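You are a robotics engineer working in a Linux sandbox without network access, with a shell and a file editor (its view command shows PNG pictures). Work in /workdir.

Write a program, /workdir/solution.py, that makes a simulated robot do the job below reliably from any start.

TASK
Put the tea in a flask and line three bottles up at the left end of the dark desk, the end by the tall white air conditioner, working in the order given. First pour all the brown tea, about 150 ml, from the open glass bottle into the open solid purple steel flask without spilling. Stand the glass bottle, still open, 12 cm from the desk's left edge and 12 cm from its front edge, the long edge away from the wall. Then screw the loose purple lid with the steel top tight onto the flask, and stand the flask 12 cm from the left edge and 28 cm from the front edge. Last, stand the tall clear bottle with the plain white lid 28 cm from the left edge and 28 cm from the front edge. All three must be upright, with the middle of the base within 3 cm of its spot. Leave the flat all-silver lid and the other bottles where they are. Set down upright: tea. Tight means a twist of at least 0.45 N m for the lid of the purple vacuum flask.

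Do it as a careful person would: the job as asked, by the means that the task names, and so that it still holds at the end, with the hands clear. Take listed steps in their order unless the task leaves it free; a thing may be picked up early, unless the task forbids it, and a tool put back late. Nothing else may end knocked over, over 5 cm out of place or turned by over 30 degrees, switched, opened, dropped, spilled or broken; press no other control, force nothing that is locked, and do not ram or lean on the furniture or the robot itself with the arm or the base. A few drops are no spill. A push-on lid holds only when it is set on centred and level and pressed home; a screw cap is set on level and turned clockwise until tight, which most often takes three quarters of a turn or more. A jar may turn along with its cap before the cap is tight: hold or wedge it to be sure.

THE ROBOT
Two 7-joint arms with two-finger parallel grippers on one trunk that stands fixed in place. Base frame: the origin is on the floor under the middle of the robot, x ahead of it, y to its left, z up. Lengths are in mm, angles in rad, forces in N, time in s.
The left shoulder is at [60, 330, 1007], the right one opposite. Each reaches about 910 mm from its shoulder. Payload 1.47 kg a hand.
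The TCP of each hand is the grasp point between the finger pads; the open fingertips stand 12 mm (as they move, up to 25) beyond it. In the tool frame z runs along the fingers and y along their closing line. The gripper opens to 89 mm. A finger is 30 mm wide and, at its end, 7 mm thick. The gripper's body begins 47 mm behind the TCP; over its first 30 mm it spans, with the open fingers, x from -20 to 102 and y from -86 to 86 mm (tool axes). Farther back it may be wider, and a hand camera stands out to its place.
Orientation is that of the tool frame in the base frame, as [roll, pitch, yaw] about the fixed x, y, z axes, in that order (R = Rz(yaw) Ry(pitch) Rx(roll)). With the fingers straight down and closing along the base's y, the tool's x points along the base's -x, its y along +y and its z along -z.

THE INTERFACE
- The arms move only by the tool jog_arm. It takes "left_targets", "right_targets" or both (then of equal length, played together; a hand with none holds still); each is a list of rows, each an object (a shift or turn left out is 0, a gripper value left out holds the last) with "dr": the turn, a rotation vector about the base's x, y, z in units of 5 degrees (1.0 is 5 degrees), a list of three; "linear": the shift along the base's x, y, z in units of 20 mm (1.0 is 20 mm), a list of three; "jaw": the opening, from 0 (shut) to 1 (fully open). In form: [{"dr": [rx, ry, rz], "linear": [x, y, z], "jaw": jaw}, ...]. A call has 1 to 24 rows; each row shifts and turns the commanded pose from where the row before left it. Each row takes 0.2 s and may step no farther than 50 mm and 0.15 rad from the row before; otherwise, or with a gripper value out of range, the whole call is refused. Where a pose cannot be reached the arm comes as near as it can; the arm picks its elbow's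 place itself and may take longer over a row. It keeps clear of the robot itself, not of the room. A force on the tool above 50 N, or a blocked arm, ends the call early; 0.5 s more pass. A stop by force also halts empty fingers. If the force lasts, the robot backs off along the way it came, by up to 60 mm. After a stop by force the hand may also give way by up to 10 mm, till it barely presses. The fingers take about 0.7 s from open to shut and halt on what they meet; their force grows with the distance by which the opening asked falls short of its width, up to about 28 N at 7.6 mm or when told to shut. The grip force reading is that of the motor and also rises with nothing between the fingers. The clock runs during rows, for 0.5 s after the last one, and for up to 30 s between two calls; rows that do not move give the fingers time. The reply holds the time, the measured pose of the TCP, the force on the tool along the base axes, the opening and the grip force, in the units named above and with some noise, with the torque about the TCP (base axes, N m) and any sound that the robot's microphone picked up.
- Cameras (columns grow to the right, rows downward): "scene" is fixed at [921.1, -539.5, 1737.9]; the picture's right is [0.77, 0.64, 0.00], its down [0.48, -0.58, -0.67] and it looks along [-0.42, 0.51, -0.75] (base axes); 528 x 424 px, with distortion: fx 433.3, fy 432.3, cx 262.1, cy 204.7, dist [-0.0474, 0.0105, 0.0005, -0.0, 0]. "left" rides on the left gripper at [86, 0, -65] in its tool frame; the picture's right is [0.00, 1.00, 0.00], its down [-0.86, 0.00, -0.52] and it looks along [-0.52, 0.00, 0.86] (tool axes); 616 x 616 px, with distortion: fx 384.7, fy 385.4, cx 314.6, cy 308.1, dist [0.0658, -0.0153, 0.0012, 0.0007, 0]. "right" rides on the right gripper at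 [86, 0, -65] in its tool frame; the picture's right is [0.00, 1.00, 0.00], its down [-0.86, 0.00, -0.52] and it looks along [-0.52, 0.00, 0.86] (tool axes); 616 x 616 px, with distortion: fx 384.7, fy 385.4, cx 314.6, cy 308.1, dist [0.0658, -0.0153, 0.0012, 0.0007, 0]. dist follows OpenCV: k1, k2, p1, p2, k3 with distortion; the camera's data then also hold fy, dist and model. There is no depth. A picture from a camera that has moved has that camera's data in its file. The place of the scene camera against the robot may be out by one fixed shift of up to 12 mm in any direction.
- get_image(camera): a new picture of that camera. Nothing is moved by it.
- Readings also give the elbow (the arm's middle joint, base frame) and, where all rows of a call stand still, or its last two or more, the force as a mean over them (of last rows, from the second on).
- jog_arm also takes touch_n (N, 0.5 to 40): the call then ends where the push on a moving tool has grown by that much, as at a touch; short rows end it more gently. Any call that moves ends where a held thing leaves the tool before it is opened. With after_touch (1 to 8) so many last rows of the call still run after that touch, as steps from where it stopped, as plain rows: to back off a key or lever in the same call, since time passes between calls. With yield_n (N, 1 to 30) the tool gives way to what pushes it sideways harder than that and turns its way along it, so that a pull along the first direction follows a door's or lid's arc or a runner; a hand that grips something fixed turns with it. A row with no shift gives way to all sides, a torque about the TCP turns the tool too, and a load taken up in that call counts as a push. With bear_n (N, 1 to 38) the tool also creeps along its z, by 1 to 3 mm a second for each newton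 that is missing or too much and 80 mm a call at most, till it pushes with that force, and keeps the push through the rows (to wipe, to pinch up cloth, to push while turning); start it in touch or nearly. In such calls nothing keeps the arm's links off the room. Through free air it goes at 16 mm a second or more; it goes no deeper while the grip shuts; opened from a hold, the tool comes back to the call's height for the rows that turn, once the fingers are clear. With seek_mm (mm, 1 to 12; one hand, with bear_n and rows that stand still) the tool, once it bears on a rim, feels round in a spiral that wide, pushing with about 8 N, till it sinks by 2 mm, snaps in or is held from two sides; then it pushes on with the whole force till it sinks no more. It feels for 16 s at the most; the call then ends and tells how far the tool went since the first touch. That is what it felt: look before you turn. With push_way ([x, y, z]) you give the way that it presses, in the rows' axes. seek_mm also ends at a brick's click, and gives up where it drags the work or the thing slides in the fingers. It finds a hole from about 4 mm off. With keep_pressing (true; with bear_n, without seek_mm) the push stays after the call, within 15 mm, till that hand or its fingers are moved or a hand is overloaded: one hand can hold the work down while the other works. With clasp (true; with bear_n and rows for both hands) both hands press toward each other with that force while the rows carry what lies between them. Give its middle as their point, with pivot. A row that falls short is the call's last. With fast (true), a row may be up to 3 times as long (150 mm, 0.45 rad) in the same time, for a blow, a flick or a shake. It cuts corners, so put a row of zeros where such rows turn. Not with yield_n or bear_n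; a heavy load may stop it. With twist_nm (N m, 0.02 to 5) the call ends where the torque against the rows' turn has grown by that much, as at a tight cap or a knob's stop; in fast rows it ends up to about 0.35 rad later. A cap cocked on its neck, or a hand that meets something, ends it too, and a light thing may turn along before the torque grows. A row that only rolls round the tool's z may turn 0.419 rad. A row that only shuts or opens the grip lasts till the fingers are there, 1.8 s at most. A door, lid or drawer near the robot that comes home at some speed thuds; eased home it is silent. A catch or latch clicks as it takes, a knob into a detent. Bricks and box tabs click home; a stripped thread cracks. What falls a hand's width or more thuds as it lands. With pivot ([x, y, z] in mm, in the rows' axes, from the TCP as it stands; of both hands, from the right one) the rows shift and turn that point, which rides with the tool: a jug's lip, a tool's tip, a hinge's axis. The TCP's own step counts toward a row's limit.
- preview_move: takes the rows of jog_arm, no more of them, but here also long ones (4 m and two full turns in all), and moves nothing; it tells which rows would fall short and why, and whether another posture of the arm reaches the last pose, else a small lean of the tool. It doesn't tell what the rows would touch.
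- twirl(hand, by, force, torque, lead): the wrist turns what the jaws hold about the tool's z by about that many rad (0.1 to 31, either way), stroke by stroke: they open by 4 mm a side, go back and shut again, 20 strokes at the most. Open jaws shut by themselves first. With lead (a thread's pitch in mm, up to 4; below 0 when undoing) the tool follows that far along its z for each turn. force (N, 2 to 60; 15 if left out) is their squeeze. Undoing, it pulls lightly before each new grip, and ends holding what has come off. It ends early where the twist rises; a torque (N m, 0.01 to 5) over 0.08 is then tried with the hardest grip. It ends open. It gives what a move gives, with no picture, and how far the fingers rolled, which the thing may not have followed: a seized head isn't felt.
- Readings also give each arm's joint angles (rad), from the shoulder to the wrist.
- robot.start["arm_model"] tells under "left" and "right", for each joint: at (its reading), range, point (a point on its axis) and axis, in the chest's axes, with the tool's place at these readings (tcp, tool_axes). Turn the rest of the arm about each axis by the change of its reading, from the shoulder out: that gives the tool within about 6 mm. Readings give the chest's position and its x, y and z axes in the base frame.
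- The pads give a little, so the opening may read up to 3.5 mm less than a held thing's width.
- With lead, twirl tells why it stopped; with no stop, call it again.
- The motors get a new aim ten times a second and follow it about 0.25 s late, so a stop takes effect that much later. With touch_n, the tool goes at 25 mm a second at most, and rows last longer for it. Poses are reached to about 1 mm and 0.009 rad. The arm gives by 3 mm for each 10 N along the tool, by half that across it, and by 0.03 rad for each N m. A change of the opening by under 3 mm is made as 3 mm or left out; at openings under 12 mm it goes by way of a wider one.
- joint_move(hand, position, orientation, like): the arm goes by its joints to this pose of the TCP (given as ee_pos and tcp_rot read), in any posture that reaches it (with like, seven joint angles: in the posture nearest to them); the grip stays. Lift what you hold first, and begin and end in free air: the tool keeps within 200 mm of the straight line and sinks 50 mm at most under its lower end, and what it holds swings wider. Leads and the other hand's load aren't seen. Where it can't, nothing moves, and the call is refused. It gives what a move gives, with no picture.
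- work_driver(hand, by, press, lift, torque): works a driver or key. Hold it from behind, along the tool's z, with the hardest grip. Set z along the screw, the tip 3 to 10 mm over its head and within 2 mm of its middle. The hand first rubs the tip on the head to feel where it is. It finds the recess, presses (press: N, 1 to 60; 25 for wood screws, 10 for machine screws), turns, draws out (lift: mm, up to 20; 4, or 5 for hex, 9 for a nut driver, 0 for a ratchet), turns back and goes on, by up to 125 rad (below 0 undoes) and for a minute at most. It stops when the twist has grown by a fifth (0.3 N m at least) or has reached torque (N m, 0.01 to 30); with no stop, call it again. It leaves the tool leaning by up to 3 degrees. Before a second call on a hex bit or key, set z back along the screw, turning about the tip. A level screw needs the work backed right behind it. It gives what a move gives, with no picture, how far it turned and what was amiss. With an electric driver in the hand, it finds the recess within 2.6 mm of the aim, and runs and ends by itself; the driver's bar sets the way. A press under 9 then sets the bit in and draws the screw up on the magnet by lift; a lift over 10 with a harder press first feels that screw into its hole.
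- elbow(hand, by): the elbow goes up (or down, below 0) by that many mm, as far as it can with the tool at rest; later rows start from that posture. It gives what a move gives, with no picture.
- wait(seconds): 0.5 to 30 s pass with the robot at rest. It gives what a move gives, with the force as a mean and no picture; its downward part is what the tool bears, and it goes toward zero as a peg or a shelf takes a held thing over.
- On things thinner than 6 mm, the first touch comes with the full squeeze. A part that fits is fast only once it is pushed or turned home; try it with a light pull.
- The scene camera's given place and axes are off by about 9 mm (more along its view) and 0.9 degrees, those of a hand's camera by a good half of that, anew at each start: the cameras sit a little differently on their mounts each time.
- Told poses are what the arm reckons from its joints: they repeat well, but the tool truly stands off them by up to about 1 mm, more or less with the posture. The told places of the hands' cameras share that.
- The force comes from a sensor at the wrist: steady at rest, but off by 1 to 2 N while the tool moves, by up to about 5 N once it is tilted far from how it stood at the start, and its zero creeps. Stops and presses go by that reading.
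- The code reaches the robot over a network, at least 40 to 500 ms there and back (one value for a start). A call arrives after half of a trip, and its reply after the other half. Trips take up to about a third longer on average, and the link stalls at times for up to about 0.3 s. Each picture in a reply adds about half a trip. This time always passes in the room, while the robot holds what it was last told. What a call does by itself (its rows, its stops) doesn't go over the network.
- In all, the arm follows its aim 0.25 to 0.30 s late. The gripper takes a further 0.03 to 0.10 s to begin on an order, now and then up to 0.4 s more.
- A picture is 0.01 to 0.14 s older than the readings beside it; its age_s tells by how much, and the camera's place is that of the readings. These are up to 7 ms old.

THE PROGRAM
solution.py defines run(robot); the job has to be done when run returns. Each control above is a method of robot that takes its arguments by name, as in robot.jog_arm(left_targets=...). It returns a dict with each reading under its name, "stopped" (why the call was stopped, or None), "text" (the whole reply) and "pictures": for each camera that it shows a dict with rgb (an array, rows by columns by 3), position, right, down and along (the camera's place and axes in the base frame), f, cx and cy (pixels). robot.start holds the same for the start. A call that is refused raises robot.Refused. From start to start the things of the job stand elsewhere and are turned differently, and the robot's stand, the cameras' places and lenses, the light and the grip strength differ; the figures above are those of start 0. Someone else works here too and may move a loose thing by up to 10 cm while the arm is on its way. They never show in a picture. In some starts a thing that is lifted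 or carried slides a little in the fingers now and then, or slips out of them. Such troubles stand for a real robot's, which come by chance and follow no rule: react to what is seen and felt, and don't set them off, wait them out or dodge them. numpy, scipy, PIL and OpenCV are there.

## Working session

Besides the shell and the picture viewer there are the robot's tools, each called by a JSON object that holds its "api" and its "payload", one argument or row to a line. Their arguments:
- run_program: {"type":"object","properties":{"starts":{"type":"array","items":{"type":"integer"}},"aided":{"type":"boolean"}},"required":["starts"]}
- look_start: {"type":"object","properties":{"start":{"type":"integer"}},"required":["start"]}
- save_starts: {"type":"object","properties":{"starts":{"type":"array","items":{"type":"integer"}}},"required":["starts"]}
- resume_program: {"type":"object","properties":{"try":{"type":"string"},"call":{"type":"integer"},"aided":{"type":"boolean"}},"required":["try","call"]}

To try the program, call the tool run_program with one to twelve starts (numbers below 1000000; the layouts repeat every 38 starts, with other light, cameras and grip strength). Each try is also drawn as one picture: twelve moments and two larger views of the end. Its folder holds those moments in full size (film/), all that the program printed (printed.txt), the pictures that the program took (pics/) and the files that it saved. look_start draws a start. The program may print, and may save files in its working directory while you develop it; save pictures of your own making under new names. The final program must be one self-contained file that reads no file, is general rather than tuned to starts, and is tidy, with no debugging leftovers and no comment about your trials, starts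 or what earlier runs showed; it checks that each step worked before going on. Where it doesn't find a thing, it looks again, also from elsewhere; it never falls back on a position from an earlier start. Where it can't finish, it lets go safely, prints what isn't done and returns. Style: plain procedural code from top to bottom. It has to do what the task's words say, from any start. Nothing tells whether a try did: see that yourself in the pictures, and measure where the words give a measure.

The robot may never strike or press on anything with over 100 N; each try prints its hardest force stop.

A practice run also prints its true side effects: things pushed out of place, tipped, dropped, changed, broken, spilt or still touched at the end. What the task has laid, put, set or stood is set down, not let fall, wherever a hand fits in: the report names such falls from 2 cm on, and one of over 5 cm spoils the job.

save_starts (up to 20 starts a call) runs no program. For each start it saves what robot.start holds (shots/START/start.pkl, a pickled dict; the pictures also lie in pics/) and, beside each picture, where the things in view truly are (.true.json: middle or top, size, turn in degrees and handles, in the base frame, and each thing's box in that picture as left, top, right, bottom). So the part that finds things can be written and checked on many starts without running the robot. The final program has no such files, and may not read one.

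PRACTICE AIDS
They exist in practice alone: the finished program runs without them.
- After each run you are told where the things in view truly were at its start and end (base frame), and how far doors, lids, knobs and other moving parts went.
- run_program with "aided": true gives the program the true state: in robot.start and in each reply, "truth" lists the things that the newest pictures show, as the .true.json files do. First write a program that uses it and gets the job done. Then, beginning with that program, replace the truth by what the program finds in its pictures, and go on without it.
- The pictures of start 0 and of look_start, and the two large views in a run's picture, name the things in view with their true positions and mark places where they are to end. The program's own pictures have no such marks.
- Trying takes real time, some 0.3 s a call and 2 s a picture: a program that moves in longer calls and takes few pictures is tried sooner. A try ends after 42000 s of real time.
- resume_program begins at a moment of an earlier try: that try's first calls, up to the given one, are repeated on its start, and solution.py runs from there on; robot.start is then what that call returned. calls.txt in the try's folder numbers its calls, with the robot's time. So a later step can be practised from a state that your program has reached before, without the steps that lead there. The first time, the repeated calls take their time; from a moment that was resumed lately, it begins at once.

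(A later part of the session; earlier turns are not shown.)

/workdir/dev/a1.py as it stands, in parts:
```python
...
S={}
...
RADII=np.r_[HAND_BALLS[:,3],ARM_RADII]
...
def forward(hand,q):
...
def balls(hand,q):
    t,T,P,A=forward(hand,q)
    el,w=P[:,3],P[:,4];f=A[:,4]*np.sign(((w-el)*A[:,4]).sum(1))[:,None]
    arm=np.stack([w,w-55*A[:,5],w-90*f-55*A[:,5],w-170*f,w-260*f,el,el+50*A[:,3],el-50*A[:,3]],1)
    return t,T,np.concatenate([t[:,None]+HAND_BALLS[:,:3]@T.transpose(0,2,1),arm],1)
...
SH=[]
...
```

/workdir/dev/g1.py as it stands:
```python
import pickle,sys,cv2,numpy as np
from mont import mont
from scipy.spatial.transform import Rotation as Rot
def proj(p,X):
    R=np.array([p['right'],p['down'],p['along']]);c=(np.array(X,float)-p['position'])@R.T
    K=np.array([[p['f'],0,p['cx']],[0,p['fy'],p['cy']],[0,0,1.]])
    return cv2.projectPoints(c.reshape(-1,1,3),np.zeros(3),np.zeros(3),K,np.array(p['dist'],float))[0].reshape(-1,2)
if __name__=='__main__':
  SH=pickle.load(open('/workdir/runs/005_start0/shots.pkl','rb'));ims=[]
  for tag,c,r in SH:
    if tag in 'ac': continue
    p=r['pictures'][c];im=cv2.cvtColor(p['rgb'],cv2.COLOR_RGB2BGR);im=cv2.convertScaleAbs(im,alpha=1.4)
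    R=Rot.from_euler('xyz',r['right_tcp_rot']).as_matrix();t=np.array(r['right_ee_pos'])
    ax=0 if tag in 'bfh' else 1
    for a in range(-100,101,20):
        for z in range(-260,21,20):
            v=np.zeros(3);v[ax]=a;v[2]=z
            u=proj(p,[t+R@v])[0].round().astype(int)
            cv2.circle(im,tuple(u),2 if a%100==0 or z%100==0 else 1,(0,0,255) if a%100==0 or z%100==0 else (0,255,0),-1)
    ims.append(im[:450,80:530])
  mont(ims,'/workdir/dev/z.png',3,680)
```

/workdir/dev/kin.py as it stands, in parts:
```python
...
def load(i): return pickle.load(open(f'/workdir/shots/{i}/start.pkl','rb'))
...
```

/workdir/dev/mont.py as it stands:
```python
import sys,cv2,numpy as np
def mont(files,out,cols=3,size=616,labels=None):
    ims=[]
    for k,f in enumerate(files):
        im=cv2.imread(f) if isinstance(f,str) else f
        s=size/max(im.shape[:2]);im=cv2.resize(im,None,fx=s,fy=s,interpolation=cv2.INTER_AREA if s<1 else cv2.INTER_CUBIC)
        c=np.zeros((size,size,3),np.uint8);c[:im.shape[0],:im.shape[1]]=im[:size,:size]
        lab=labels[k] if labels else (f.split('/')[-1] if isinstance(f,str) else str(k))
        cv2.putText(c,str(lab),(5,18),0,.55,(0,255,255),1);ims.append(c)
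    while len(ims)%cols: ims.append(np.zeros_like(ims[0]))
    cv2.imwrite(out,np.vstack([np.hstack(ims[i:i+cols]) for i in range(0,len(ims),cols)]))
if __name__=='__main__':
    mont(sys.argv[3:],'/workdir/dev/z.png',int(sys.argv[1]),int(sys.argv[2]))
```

```bash
cd /workdir; grep -n -A14 "^plan left" runs/007_start0/printed.txt | head -40 | cut -c1-420; grep -n "leant" runs/00*/printed.txt | cut -c1-400
```

```text
46:plan left room 19 choice [-0.78] q [-0.02  0.78  1.68  1.11  1.83 -1.1  -2.63] ok 64 0.7s
47-J  l t 88.3 p [548.6, -74.8, 1204.6] q [-0.03  0.78  1.68  1.12  1.82 -1.1  -2.61] F [0.0, 0.1, -0.4] T [-0.09, -0.11, -0.04] w 88.9 0.0
48-flask l t 90.7 p [552.1, -79.1, 997.1] q [-0.38  1.29  1.46  2.26  0.12 -1.05 -1.32] F [-0.4, -0.2, 0.1] T [-0.07, -0.13, 0.0] w 88.9 0.1
49-flask l t 92.1 p [553.8, -77.0, 943.8] q [-0.35  1.41  1.35  2.24 -0.04 -1.1  -1.32] F [0.0, -0.6, 0.0] T [-0.08, -0.13, 0.03] w 88.9 0.1
50-flask l t 95.0 p [581.7, -108.9, 945.7] q [-0.25  1.41  1.34  2.07 -0.03 -1.02 -1.31] F [0.3, -0.1, -0.5] T [-0.12, -0.17, -0.05] w 88.9 0.1 the left forearm leant on something, up to 24 N stopped in row 6 (left hand): the arm was blocked; the commanded pose is now the measured one
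51-grip l t 97.2 p [580.9, -109.8, 945.8] q [-0.25  1.41  1.34  2.08 -0.03 -1.02 -1.31] F [0.4, 0.2, -0.3] T [-0.02, -0.14, -0.02] w 64.0 27.3 the left forearm leant on something, up to 11 N
52- l t 98.7 p [599.7, -123.0, 959.0] q [-0.2   1.38  1.35  1.98  0.03 -0.97 -1.31] F [0.1, -0.3, -4.0] T [-0.03, -0.09, -0.02] w 64.0 28.2 the left forearm leant on something, up to 10 N
53-      moved flask [ 623. -142.  990.] tilt 1 yaw 21.0 in R  in L [33.9 -2.7 26.6]
54- l t 100.7 p [561.4, -136.8, 960.4] q [-0.16  1.39  1.36  2.05  0.04 -1.07 -1.32] F [0.2, -0.1, -4.2] T [-0.06, -0.1, -0.06] w 64.0 27.6
55-      moved flask [ 584. -156.  992.] tilt 0 yaw 20.0 in R  in L [34.3 -2.2 26.4]
56-set l t 103.4 p [561.4, -137.4, 945.8] q [-0.15  1.41  1.33  2.04  0.   -1.07 -1.3 ] F [0.6, -0.3, -2.5] T [-0.04, -0.15, -0.05] w 64.0 27.5 stopped in row 10 (left hand): the force on the tool changed by as much as was asked; the commanded pose now lies on the row's line, as far along as the tool got
57-      moved flask [ 584. -156.  977.] tilt 0 yaw 20.0 in R  in L [33.9 -2.7 26. ]
58-wait l t 104.7 p [561.3, -137.4, 945.9] q [-0.15  1.41  1.33  2.04  0.   -1.07 -1.3 ] F [0.5, -0.1, -3.5] T [-0.04, -0.11, -0.04] w 64.0 27.1
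59-lid r t 107.1 p [470.2, -180.0, 1025.8] q [ 0.13 -0.14  0.21  2.02  0.03  1.26  0.06] F [0.5, 0.2, 0.5] T [-0.02, 0.06, 0.0] w 88.9 0.1
60-lid r t 108.8 p [480.1, -177.0, 997.5] q [ 0.13 -0.21  0.21  2.21  0.05  0.98  0.05] F [-3.7, -2.3, 38.8] T [1.15, -3.34, 0.06] w 88.9 0.0
--
83:plan left room 57 choice [-1.25 -1.08] q [ 0.48  0.41  0.17  1.12  0.39  1.05 -0.73] ok 301 0.8s
84-J  l t 149.1 p [588.1, -129.0, 1201.5] q [ 0.47  0.41  0.19  1.12  0.38  1.05 -0.72] F [0.0, -0.4, -0.2] T [-0.03, -0.09, -0.03] w 88.9 0.0
85-flask l t 150.7 p [588.7, -129.3, 1160.3] q [ 0.45  0.37  0.2   1.29  0.41  0.93 -0.78] F [0.1, -0.4, -0.4] T [-0.04, -0.09, -0.03] w 88.9 0.1
86-flask l t 152.2 p [591.3, -134.5, 1123.7] q [ 0.45  0.38  0.22  1.38  0.45  0.83 -0.84] F [0.4, 0.3, -0.3] T [-0.1, -0.05, -0.08] w 88.9 0.0
87-flask l t 156.0 p [604.5, -179.9, 1070.7] q [ 0.52  0.54  0.22  1.29  0.4   0.74 -0.8 ] F [0.2, -0.4, -0.6] T [-0.05, -0.09, -0.03] w 88.9 0.0
88-grip l t 157.9 p [604.5, -179.9, 1070.5] q [ 0.52  0.54  0.22  1.3   0.4   0.73 -0.81] F [-0.4, 0.2, -0.4] T [-0.09, -0.12, -0.03] w 67.9 27.8
89- l t 159.2 p [605.9, -179.0, 1086.6] q [ 0.52  0.54  0.21  1.25  0.38  0.78 -0.78] F [0.1, -0.2, -3.8] T [-0.04, -0.08, -0.04] w 67.9 27.4
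90-      moved flask [ 608. -181.  993.] tilt 0 yaw 18.0 in R  in L [-59.7  -1.3  72.1]
91- l t 165.2 p [667.8, 169.2, 1086.7] q [-0.01  0.21  0.11  1.66  0.71  0.97 -1.31] F [-0.1, 0.0, -3.8] T [-0.04, -0.1, -0.01] w 67.9 27.7
92-      moved flask [669. 167. 993.] tilt 1 yaw 28.0 in R  in L [-60.   -0.5  72. ]
93- l t 166.2 p [671.0, 183.6, 1086.6] q [-0.03  0.21  0.1   1.64  0.71  0.99 -1.32] F [0.4, 0.0, -3.7] T [-0.02, -0.05, -0.05] w 67.9 27.8
94-      moved flask [673. 182. 993.] tilt 1 yaw 28.0 in R  in L [-60.   -1.5  71.9]
95-set l t 169.1 p [670.5, 182.5, 1070.9] q [-0.03  0.22  0.11  1.68  0.73  0.96 -1.35] F [-0.3, -0.1, -2.3] T [-0.02, -0.13, 0.0] w 67.9 28.3 stopped in row 11 (left hand): the force on the tool changed by as much as was asked; the commanded pose now lies on the row's line, as far along as the tool got
96-      moved flask [672. 181. 977.] tilt 1 yaw 28.0 in R  in L [-60.5  -1.1  71.9]
97-wait l t 170.3 p [670.6, 182.4, 1070.9] q [-0.03  0.22  0.11  1.68  0.72  0.96 -1.35] F [-0.3, 0.0, -3.3] T [-0.05, -0.12, 0.0] w 67.9 27.7
runs/006_start0/printed.txt:52:flask l t 97.7 p [553.3, -77.7, 982.3] q [-0.41  1.6   1.51  2.26 -0.08 -1.05 -1.54] F [0.3, -0.1, -0.5] T [-0.13, -0.18, -0.05] w 88.9 0.1 STOP stopped in row 2 (left hand): the arm was blocked (forearm on something outside); the commanded pose is now the measured one the left forearm leant on something, up to 30 N stops so far: 1 stopped in row 2 (left hand): the a
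runs/006_start0/printed.txt:53:flask l t 99.3 p [558.3, -81.8, 984.8] q [-0.39  1.6   1.51  2.23 -0.09 -1.04 -1.53] F [0.1, -0.1, -0.6] T [-0.14, -0.2, -0.04] w 88.9 0.0 STOP stopped in row 2 (left hand): the arm was blocked (forearm on something outside); the commanded pose is now the measured one the left forearm leant on something, up to 56 N hardest press of base, trunk or arm so far: 54 N sto
runs/006_start0/printed.txt:54:grip l t 101.3 p [560.2, -80.4, 984.4] q [-0.39  1.59  1.5   2.23 -0.09 -1.04 -1.53] F [0.4, 0.0, -0.3] T [-0.11, -0.17, -0.07] w 0.0 22.7  the left forearm leant on something, up to 13 N hardest press of base, trunk or arm so far: 54 N stops so far: 2
runs/006_start0/printed.txt:55: l t 102.6 p [568.6, -90.2, 985.4] q [-0.36  1.59  1.5   2.18 -0.1  -1.02 -1.52] F [0.3, -0.2, -1.0] T [-0.16, -0.21, -0.04] w 0.0 22.9 STOP stopped in row 4 (left hand): the arm was blocked (forearm on something outside); the commanded pose is now the measured one the left forearm leant on something, up to 43 N hardest press of base, trunk or arm so far: 54 N stops 
runs/006_start0/printed.txt:57:set l t 105.2 p [571.0, -91.0, 987.1] q [-0.34  1.5   1.43  2.16 -0.14 -1.04 -1.4 ] F [0.0, -0.1, -0.7] T [-0.12, -0.18, -0.04] w 0.0 22.6 STOP stopped in row 6 (left hand): the arm was blocked (forearm on something outside); the commanded pose is now the measured one the left forearm leant on something, up to 52 N hardest press of base, trunk or arm so far: 54 N sto
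runs/006_start0/printed.txt:110: l t 221.2 p [597.2, -126.7, 978.8] q [-0.23  1.52  1.42  1.98 -0.15 -0.96 -1.36] F [0.3, 1.1, -0.5] T [-0.13, -0.19, -0.05] w 0.0 23.0 STOP stopped in row 5 (left hand): the arm was blocked; the commanded pose is now the measured one the left forearm leant on something, up to 37 N hardest press of base, trunk or arm so far: 54 N stops so far: 5 stopped in row 5 (le
runs/006_start0/printed.txt:113:set l t 222.5 p [599.1, -124.0, 979.0] q [-0.23  1.51  1.42  1.98 -0.15 -0.96 -1.36] F [-0.2, 0.3, -0.5] T [-0.15, -0.2, 0.03] w 0.0 23.6 STOP stopped in row 3 (left hand): the force on the tool changed by as much as was asked; the commanded pose now lies on the row's line, as far along as the tool got the left forearm leant on something, up to 16 N hardest press of
runs/006_start0/printed.txt:116:wait l t 223.8 p [599.0, -124.7, 979.6] q [-0.23  1.52  1.42  1.98 -0.15 -0.96 -1.36] F [0.2, 0.8, -0.7] T [-0.12, -0.19, -0.01] w 0.0 22.9  the left forearm leant on something, up to 19 N hardest press of base, trunk or arm so far: 54 N stops so far: 5
runs/006_start0/printed.txt:117:grip l t 225.3 p [598.7, -124.8, 980.7] q [-0.23  1.51  1.42  1.98 -0.15 -0.96 -1.36] F [0.2, -0.2, -0.5] T [-0.13, -0.17, -0.04] w 88.9 0.0  the left forearm leant on something, up to 24 N hardest press of base, trunk or arm so far: 54 N stops so far: 5
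runs/006_start0/printed.txt:120: l t 226.5 p [597.5, -96.6, 982.5] q [-0.32  1.5   1.41  2.07 -0.17 -0.96 -1.33] F [0.3, -0.3, -0.5] T [-0.13, -0.18, -0.03] w 88.9 0.0 STOP stopped in row 3 (left hand): the arm was blocked (forearm on something outside); the commanded pose is now the measured one the left forearm leant on something, up to 32 N hardest press of base, trunk or arm so far: 54 N stops
runs/006_start0/printed.txt:122:J  r t 229.9 p [752.2, -209.4, 1205.2] q [-0.79  0.53  1.1   1.4   0.39  0.72 -1.04] F [0.4, 0.0, 0.1] T [0.0, 0.04, 0.03] w 88.9 0.0  the left forearm leant on something, up to 8 N hardest press of base, trunk or arm so far: 54 N stops so far: 6
runs/006_start0/printed.txt:123:clear r t 232.6 p [756.3, -204.9, 1009.7] q [-1.02  1.44  1.57  1.83  0.57  0.1  -2.02] F [0.4, 0.1, 0.0] T [0.01, 0.02, 0.04] w 88.9 0.0  the left forearm leant on something, up to 10 N hardest press of base, trunk or arm so far: 54 N stops so far: 6
runs/006_start0/printed.txt:124:clear r t 233.9 p [754.9, -205.7, 959.6] q [-1.02  1.55  1.53  1.83  0.52  0.1  -2.09] F [0.5, -0.1, 0.2] T [-0.01, 0.03, 0.07] w 88.9 0.1  the left forearm leant on something, up to 7 N hardest press of base, trunk or arm so far: 54 N stops so far: 6
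runs/006_start0/printed.txt:125:clear r t 237.6 p [796.5, -154.8, 960.7] q [-0.81  1.56  1.54  1.63  0.5   0.07 -2.06] F [0.2, -0.1, 0.4] T [-0.03, 0.04, 0.02] w 88.9 0.1  the left forearm leant on something, up to 7 N hardest press of base, trunk or arm so far: 54 N stops so far: 6
runs/006_start0/printed.txt:126:grip r t 239.6 p [796.2, -154.8, 960.8] q [-0.81  1.56  1.54  1.64  0.5   0.07 -2.07] F [0.8, 0.3, 0.4] T [-0.13, 0.03, 0.02] w 77.7 28.1  the left forearm leant on something, up to 7 N hardest press of base, trunk or arm so far: 54 N stops so far: 6
runs/006_start0/printed.txt:127: r t 244.0 p [706.1, -43.7, 967.5] q [-0.77  1.44  1.49  1.81  0.56  0.15 -2.  ] F [5.1, -4.4, -2.8] T [-0.03, 0.29, 0.52] w 77.7 27.5 STOP stopped in row 16 (right hand): the arm was blocked (hand on the other arm); the commanded pose is now the measured one right hand out of reach, approached as far as the arm can: row 16 (row 16: the arm would meet the other arm;
runs/006_start0/printed.txt:131:set r t 245.2 p [706.3, -43.6, 967.7] q [-0.77  1.44  1.49  1.81  0.55  0.15 -2.  ] F [1.3, -0.6, -4.5] T [-0.01, 0.02, 0.14] w 77.7 27.7 STOP stopped in row 3 (right hand): the force on the tool changed by as much as was asked (hand on the other arm); the commanded pose now lies on the row's line, as far along as the tool got the left forearm leant on something, up
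runs/006_start0/printed.txt:133:wait r t 246.5 p [706.5, -44.1, 968.7] q [-0.77  1.44  1.49  1.81  0.55  0.15 -2.  ] F [1.5, -1.0, -5.0] T [0.0, -0.02, 0.21] w 77.7 27.8  the left forearm leant on something, up to 6 N hardest press of base, trunk or arm so far: 54 N stops so far: 7
runs/006_start0/printed.txt:134:grip r t 247.6 p [707.3, -44.6, 970.7] q [-0.77  1.43  1.49  1.81  0.55  0.15 -2.  ] F [2.2, -1.2, 1.1] T [0.0, 0.07, 0.09] w 88.5 0.1  the left forearm leant on something, up to 7 N hardest press of base, trunk or arm so far: 54 N stops so far: 7
runs/006_start0/printed.txt:138: r t 250.2 p [639.6, -42.6, 1102.1] q [-0.95  0.88  1.61  1.99  0.68  0.21 -1.65] F [-0.8, -0.9, 3.0] T [-0.2, 0.06, -0.08] w 88.9 0.0 STOP stopped in row 10 (left hand): the arm was blocked; the commanded pose is now the measured one the left forearm leant on something, up to 19 N heard: thud, thud hardest press of base, trunk or arm so far: 54 N stops so far: 8 st
runs/007_start0/printed.txt:50:flask l t 95.0 p [581.7, -108.9, 945.7] q [-0.25  1.41  1.34  2.07 -0.03 -1.02 -1.31] F [0.3, -0.1, -0.5] T [-0.12, -0.17, -0.05] w 88.9 0.1 the left forearm leant on something, up to 24 N stopped in row 6 (left hand): the arm was blocked; the commanded pose is now the measured one
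runs/007_start0/printed.txt:51:grip l t 97.2 p [580.9, -109.8, 945.8] q [-0.25  1.41  1.34  2.08 -0.03 -1.02 -1.31] F [0.4, 0.2, -0.3] T [-0.02, -0.14, -0.02] w 64.0 27.3 the left forearm leant on something, up to 11 N
runs/007_start0/printed.txt:52: l t 98.7 p [599.7, -123.0, 959.0] q [-0.2   1.38  1.35  1.98  0.03 -0.97 -1.31] F [0.1, -0.3, -4.0] T [-0.03, -0.09, -0.02] w 64.0 28.2 the left forearm leant on something, up to 10 N
```

```bash
cd /workdir; python3 - <<'E'
import pickle
for r in ('003_start0','005_start0','006_start0','007_start0','007_start2','007_start6'):
    try: SH=pickle.load(open(f'runs/{r}/shots.pkl','rb'))
    except Exception as e: print(r,e);continue
    print(r,[(i,t,c) for i,(t,c,_) in enumerate(SH)])
s=pickle.load(open('shots/0/start.pkl','rb'))
print(s['arm_model']['left'])
E
```

```text
003_start0 [(0, 'corner', 'left'), (1, 'ac', 'left'), (2, '', 'scene'), (3, 'ac2', 'left'), (4, 'r1', 'right'), (5, '', 'scene'), (6, 'r2', 'right'), (7, '', 'scene'), (8, 'r3', 'right'), (9, '', 'scene'), (10, '', 'scene'), (11, '', 'scene')]
005_start0 [(0, 'a', 'left'), (1, 'b', 'left'), (2, 'c', 'left'), (3, 'd', 'left'), (4, 'e', 'left'), (5, 'f', 'left'), (6, 'g', 'left'), (7, 'h', 'left')]
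006_start0 [(0, 'hover', 'right'), (1, 'jar1', 'right'), (2, 'jar2', 'right'), (3, 'jar3', 'right'), (4, 'held', 'right'), (5, '', 'scene'), (6, '', 'scene'), (7, 'p', 'right'), (8, '', 'scene'), (9, 'p', 'right'), (10, 'p', 'right'), (11, 'p', 'right'), (12, 'p', 'right'), (13, 'p', 'right'), (14, 'p', 'right'), (15, '', 'scene'), (16, 'put', 'right'), (17, 'lid0', 'right'), (18, 'hover', 'left'), (19, 'flask1', 'left'), (20, 'flask2', 'left'), (21, 'flask3', 'left'), (22, 'spot', 'right'), (23, 'lid1', 'right'), (24, 'lid2', 'right'), (25, 'lid3', 'right'), (26, 'overflask', 'right'), (27, 'overflask', 'left'), (28, '', 'scene'), (29, '', 'scene'), (30, '', 'scene'), (31, '', 'scene'), (32, '', 'scene'), (33, 'done', 'right'), (34, 'put', 'left'), (35, 'hover', 'right'), (36, 'clear1', 'right'), (37, 'clear2', 'right'), (38, 'clear3', 'right'), (39, 'put', 'right'), (40, '', 'scene')]
007_start0 [(0, 'hover', 'right'), (1, 'jar1', 'right'), (2, 'jar2', 'right'), (3, 'jar3', 'right'), (4, 'held', 'right'), (5, '', 'scene'), (6, '', 'scene'), (7, 'p', 'right'), (8, '', 'scene'), (9, '', 'scene'), (10, 'put', 'right'), (11, 'lid0', 'right'), (12, 'hover', 'left'), (13, 'flask1', 'left'), (14, 'flask2', 'left'), (15, 'flask3', 'left'), (16, 'held', 'left'), (17, 'spot', 'right'), (18, 'lid1', 'right'), (19, 'lid2', 'right'), (20, 'lid3', 'right'), (21, 'lidheld', 'right'), (22, 'overflask', 'right'), (23, 'overflask', 'left'), (24, '', 'scene'), (25, 'done', 'right'), (26, 'hover', 'left'), (27, 'flask1', 'left'), (28, 'flask2', 'left'), (29, 'flask3', 'left'), (30, 'held', 'left'), (31, 'put', 'left'), (32, 'hover', 'right'), (33, 'clear1', 'right'), (34, 'clear2', 'right'), (35, 'clear3', 'right'), (36, 'held', 'right'), (37, 'put', 'right'), (38, '', 'scene')]
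007_start2 [(0, 'hover', 'right'), (1, 'jar1', 'right'), (2, 'jar2', 'right'), (3, 'jar3', 'right'), (4, 'held', 'right'), (5, '', 'scene'), (6, '', 'scene'), (7, 'p', 'right'), (8, '', 'scene'), (9, '', 'scene'), (10, 'put', 'right'), (11, 'lid0', 'right')]
007_start6 [(0, 'hover', 'right'), (1, 'jar1', 'right'), (2, 'jar2', 'right'), (3, 'jar3', 'right'), (4, 'held', 'right'), (5, '', 'scene'), (6, '', 'scene'), (7, 'p', 'right'), (8, '', 'scene'), (9, '', 'scene'), (10, 'put', 'right'), (11, 'lid0', 'right'), (12, 'hover', 'left'), (13, 'flask1', 'left'), (14, 'flask2', 'left'), (15, 'flask3', 'left'), (16, 'held', 'left'), (17, 'spot', 'right'), (18, 'lid1', 'right'), (19, 'lid2', 'right'), (20, 'lid3', 'right'), (21, 'lidheld', 'right'), (22, 'overflask', 'right'), (23, 'overflask', 'left'), (24, '', 'scene'), (25, 'done', 'right'), (26, 'hover', 'left'), (27, 'flask1', 'left'), (28, 'flask2', 'left'), (29, 'flask3', 'left'), (30, 'held', 'left'), (31, 'put', 'left'), (32, 'hover', 'right'), (33, 'clear1', 'right'), (34, 'clear2', 'right'), (35, 'clear3', 'right'), (36, 'held', 'right'), (37, 'put', 'right'), (38, '', 'scene')]
{'at': [0.62361, -0.1494, 0.12619, 1.22138, 0.02129, 2.06752, -2.38517], 'range': [[-3.05433, 3.05433], [-2.02458, 2.05949], [-3.05433, 3.05433], [-0.05236, 3.15905], [-3.05433, 3.05433], [-1.65806, 3.10669], [-3.05433, 3.05433]], 'point': [[60.0, 330.0, 0.0], [60.0, 330.0, 0.0], [24.6, 355.5, 289.7], [62.5, 320.0, 297.5], [253.0, 137.2, 529.0], [253.0, 137.2, 529.0], [308.2, 84.9, 432.1]], 'axis': [[0.0, 0.0, -1.0], [0.584, 0.8117, 0.0], [0.1209, -0.087, -0.9889], [0.6804, 0.7326, 0.0187], [-0.6378, 0.6045, -0.4773], [0.6879, 0.7258, 0.0], [-0.0005, 0.0006, 1.0]], 'slides': [False, False, False, False, False, False, False], 'tcp': [308.3, 84.8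, 282.3], 'tool_axes': [[-1.0, 0.0022, -0.0005], [0.0022, 1.0, -0.0006], [0.0005, -0.0006, -1.0]]}
```

```bash
cd /workdir/dev; cat > ov.py <<'E'
import a1,pickle,numpy as np,cv2
from a1 import *
from g1 import proj
from mont import mont
s=pickle.load(open('/workdir/shots/0/start.pkl','rb'))
S.update(r=dict(s),model=s['arm_model'])
q=np.array([[-0.25,1.41,1.34,2.07,-0.03,-1.02,-1.31]])
t,T,B=balls('left',q);print(B[0,13:],RADII[13:]);t,T,P,A=forward('left',q);print(P,A)
ims=[]
for run,k in (('007_start0',24),('007_start0',38),('003_start0',7),('003_start0',9),('006_start0',28),('007_start0',8)):
    tag,c,r=pickle.load(open(f'/workdir/runs/{run}/shots.pkl','rb'))[k]
    p=r['pictures']['scene'];im=cv2.resize(cv2.cvtColor(p['rgb'],cv2.COLOR_RGB2BGR),None,fx=2,fy=2,interpolation=cv2.INTER_CUBIC)
    for h in ('left','right'):
        B=balls(h,np.array([r[h+'_joint angles']]))[2][0]
        for b,R in list(zip(B,RADII))[13:]:
            u=proj(p,[b])[0];d=(b-p['position'])@np.array(p['along'])
            cv2.circle(im,tuple((u*2).round().astype(int)),int(2*R*p['f']/d),(0,0,255) if h=='left' else (0,255,0),1)
    ims.append(im[:700,:800])
mont(ims,'z.png',3,660)
E
python3 ov.py
```

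```text
[[ 466.97    7.57  963.08]
 [ 434.91   38.87  967.2 ]
 [ 406.41   66.7   970.87]
 [ 356.25   13.36  950.38]
 [ 349.44   -0.56 1003.15]
 [ 368.84   83.76 1027.9 ]
 [ 392.89  172.64  997.12]
 [ 412.29  256.97 1021.87]
 [ 354.81  352.32 1042.05]
 [ 359.53  365.33  994.  ]
 [ 350.08  339.31 1090.09]] [42. 46. 46. 50. 45. 42. 50. 55. 65. 55. 55.]
[[[  60.07  329.89 1006.9 ]
  [  60.07  329.89 1006.9 ]
  [ 340.27  401.38 1053.83]
  [ 354.81  352.32 1042.05]
  [ 356.25   13.36  950.38]
  [ 356.25   13.36  950.38]
  [ 477.8    -3.01  961.71]]] [[[ 0.    0.   -1.  ]
  [-0.25  0.97  0.  ]
  [-0.96 -0.24 -0.16]
  [ 0.09  0.26 -0.96]
  [ 0.22  0.94  0.27]
  [ 0.12  0.25 -0.96]
  [-0.71  0.7   0.09]]]Traceback (most recent call last):
  File "/workdir/dev/ov.py", line 14, in <module>
    B=balls(h,np.array([r[h+'_joint angles']]))[2][0]
                        ~^^^^^^^^^^^^^^^^^^^
KeyError: 'left_joint angles'
```

View /workdir/dev/z.png

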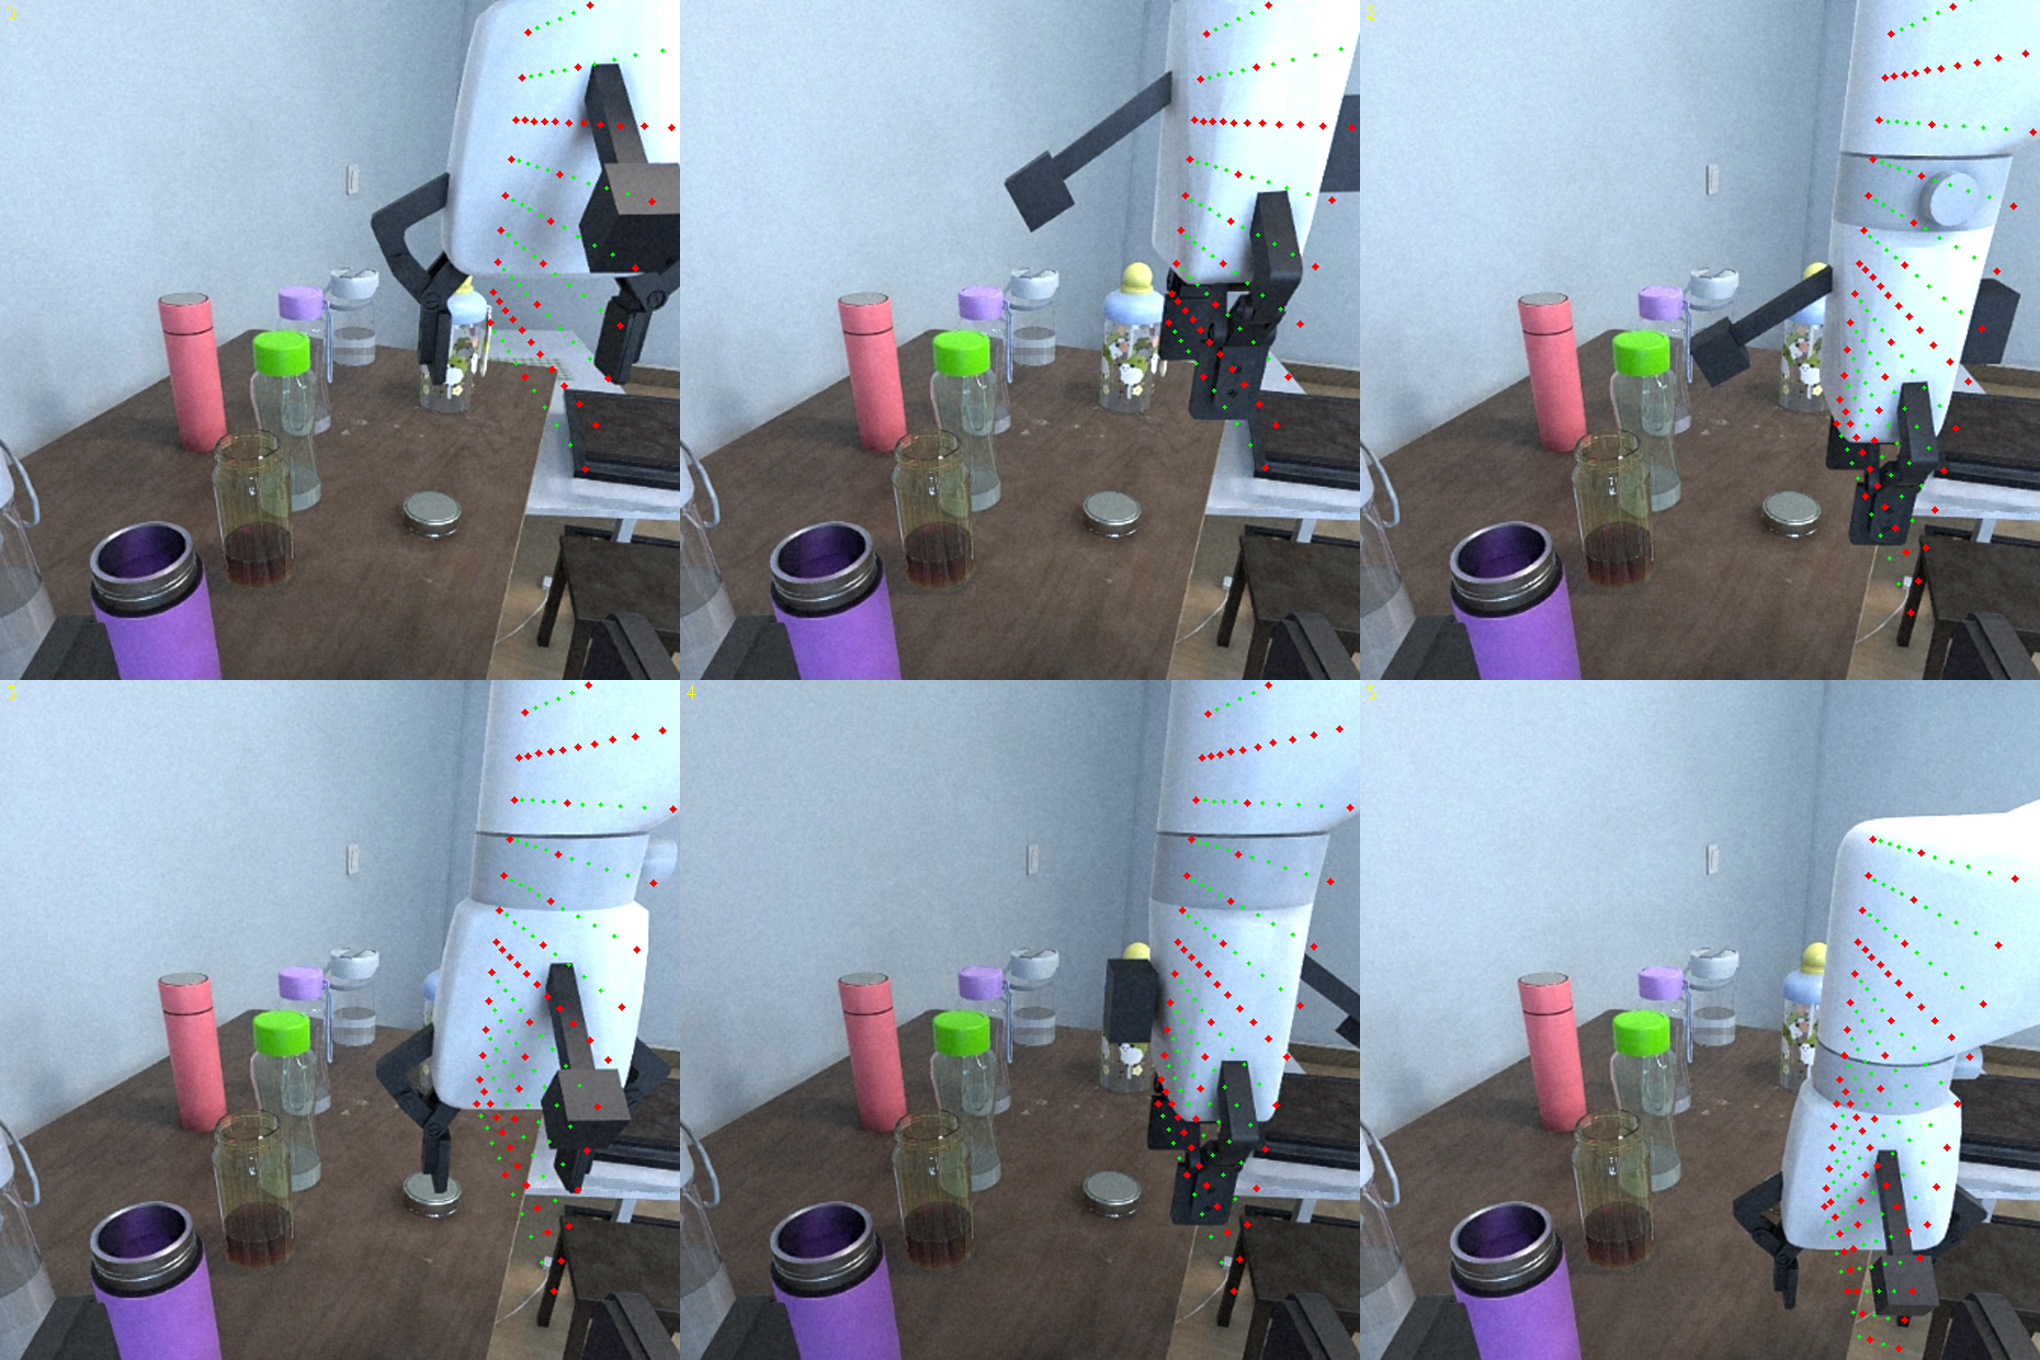

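```bash
cd /workdir/dev; sed -i "s/('003_start0',7),('003_start0',9)/('007_start6',24),('007_start2',8)/" ov.py; sed -i "s/mont(ims,'z.png',3,660)/mont(ims,'z.png',3,600)/" ov.py; python3 ov.py >/dev/null
```

```text
(no output)
```

View /workdir/dev/z.png

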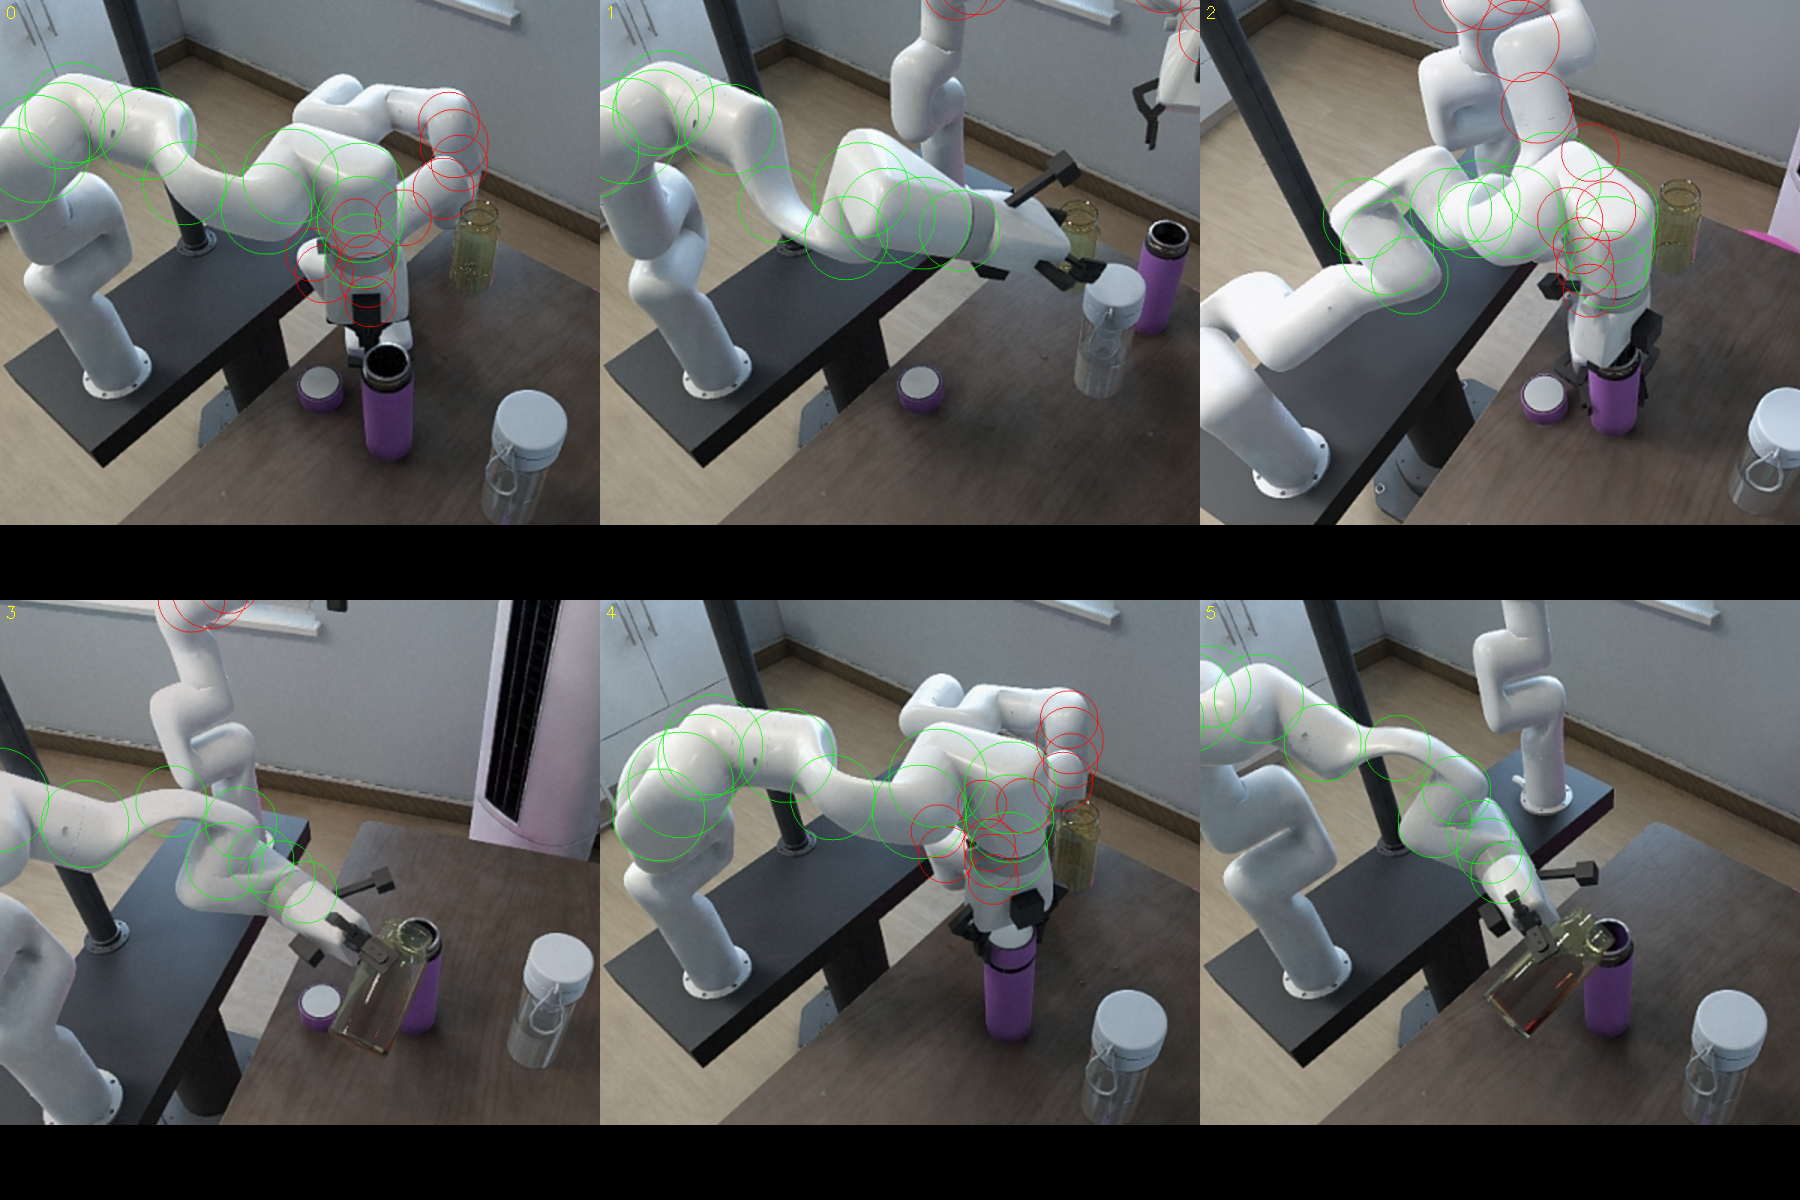

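```bash
cd /workdir/dev; python3 - <<'E'
import pickle,cv2
from mont import mont
ims=[];lab=[]
for run in ('007_start2','007_start3'):
    SH=pickle.load(open(f'/workdir/runs/{run}/shots.pkl','rb'))
    for k in (0,1,2,3,4,7):
        t,c,r=SH[k];ims.append(cv2.cvtColor(r['pictures'][c]['rgb'],cv2.COLOR_RGB2BGR));lab.append(run+t)
mont(ims,'z.png',4,480,lab)
E
grep -n "moved jar" ../runs/007_start2/printed.txt | cut -c1-120 | head -24
```

```text
10:      moved jar [ 607. -324.  970.] tilt 1 yaw 19.0 in R [-12.1   0.1  10.6] in L 
13:      moved jar [ 541. -201. 1022.] tilt 0 yaw 54.0 in R [-12.5  -0.1  10.8] in L 
14:      moved jar [ 541. -201. 1024.] tilt 0 yaw 54.0 in R [-10.6  -0.1  10.3] in L 
16:      moved jar [ 541. -196. 1091.] tilt 69 yaw 27.0 in R [-19.2   0.1  11.1] in L 
19:      moved jar [ 541. -194. 1107.] tilt 80 yaw 9.0 in R [-19.   -0.5  11.5] in L 
22:      moved jar [ 543. -188. 1126.] tilt 91 yaw -13.0 in R [-18.8   0.2  11.4] in L 
25:      moved jar [ 544. -181. 1142.] tilt 103 yaw -35.0 in R [-18.7  -0.6  11.8] in L 
28:      moved jar [ 546. -169. 1156.] tilt 115 yaw -50.0 in R [-18.7  -0.6  11.6] in L 
31:      moved jar [ 548. -156. 1169.] tilt 126 yaw -60.0 in R [-19.4  -0.5  12.3] in L 
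34:      moved jar [ 538. -212. 1043.] tilt 35 yaw 49.0 in R [-19.3  -0.3  11.1] in L 
36:      moved jar [ 468.  232. 1156.] tilt 1 yaw 84.0 in R [-24.5   0.7  11.9] in L 
38:      moved jar [462. 229. 959.] tilt 1 yaw 84.0 in R [-24.6   0.4  11.3] in L 
41:      moved jar [463. 229. 956.] tilt 1 yaw 84.0 in R [-25.1   0.6  12.2] in L 
```

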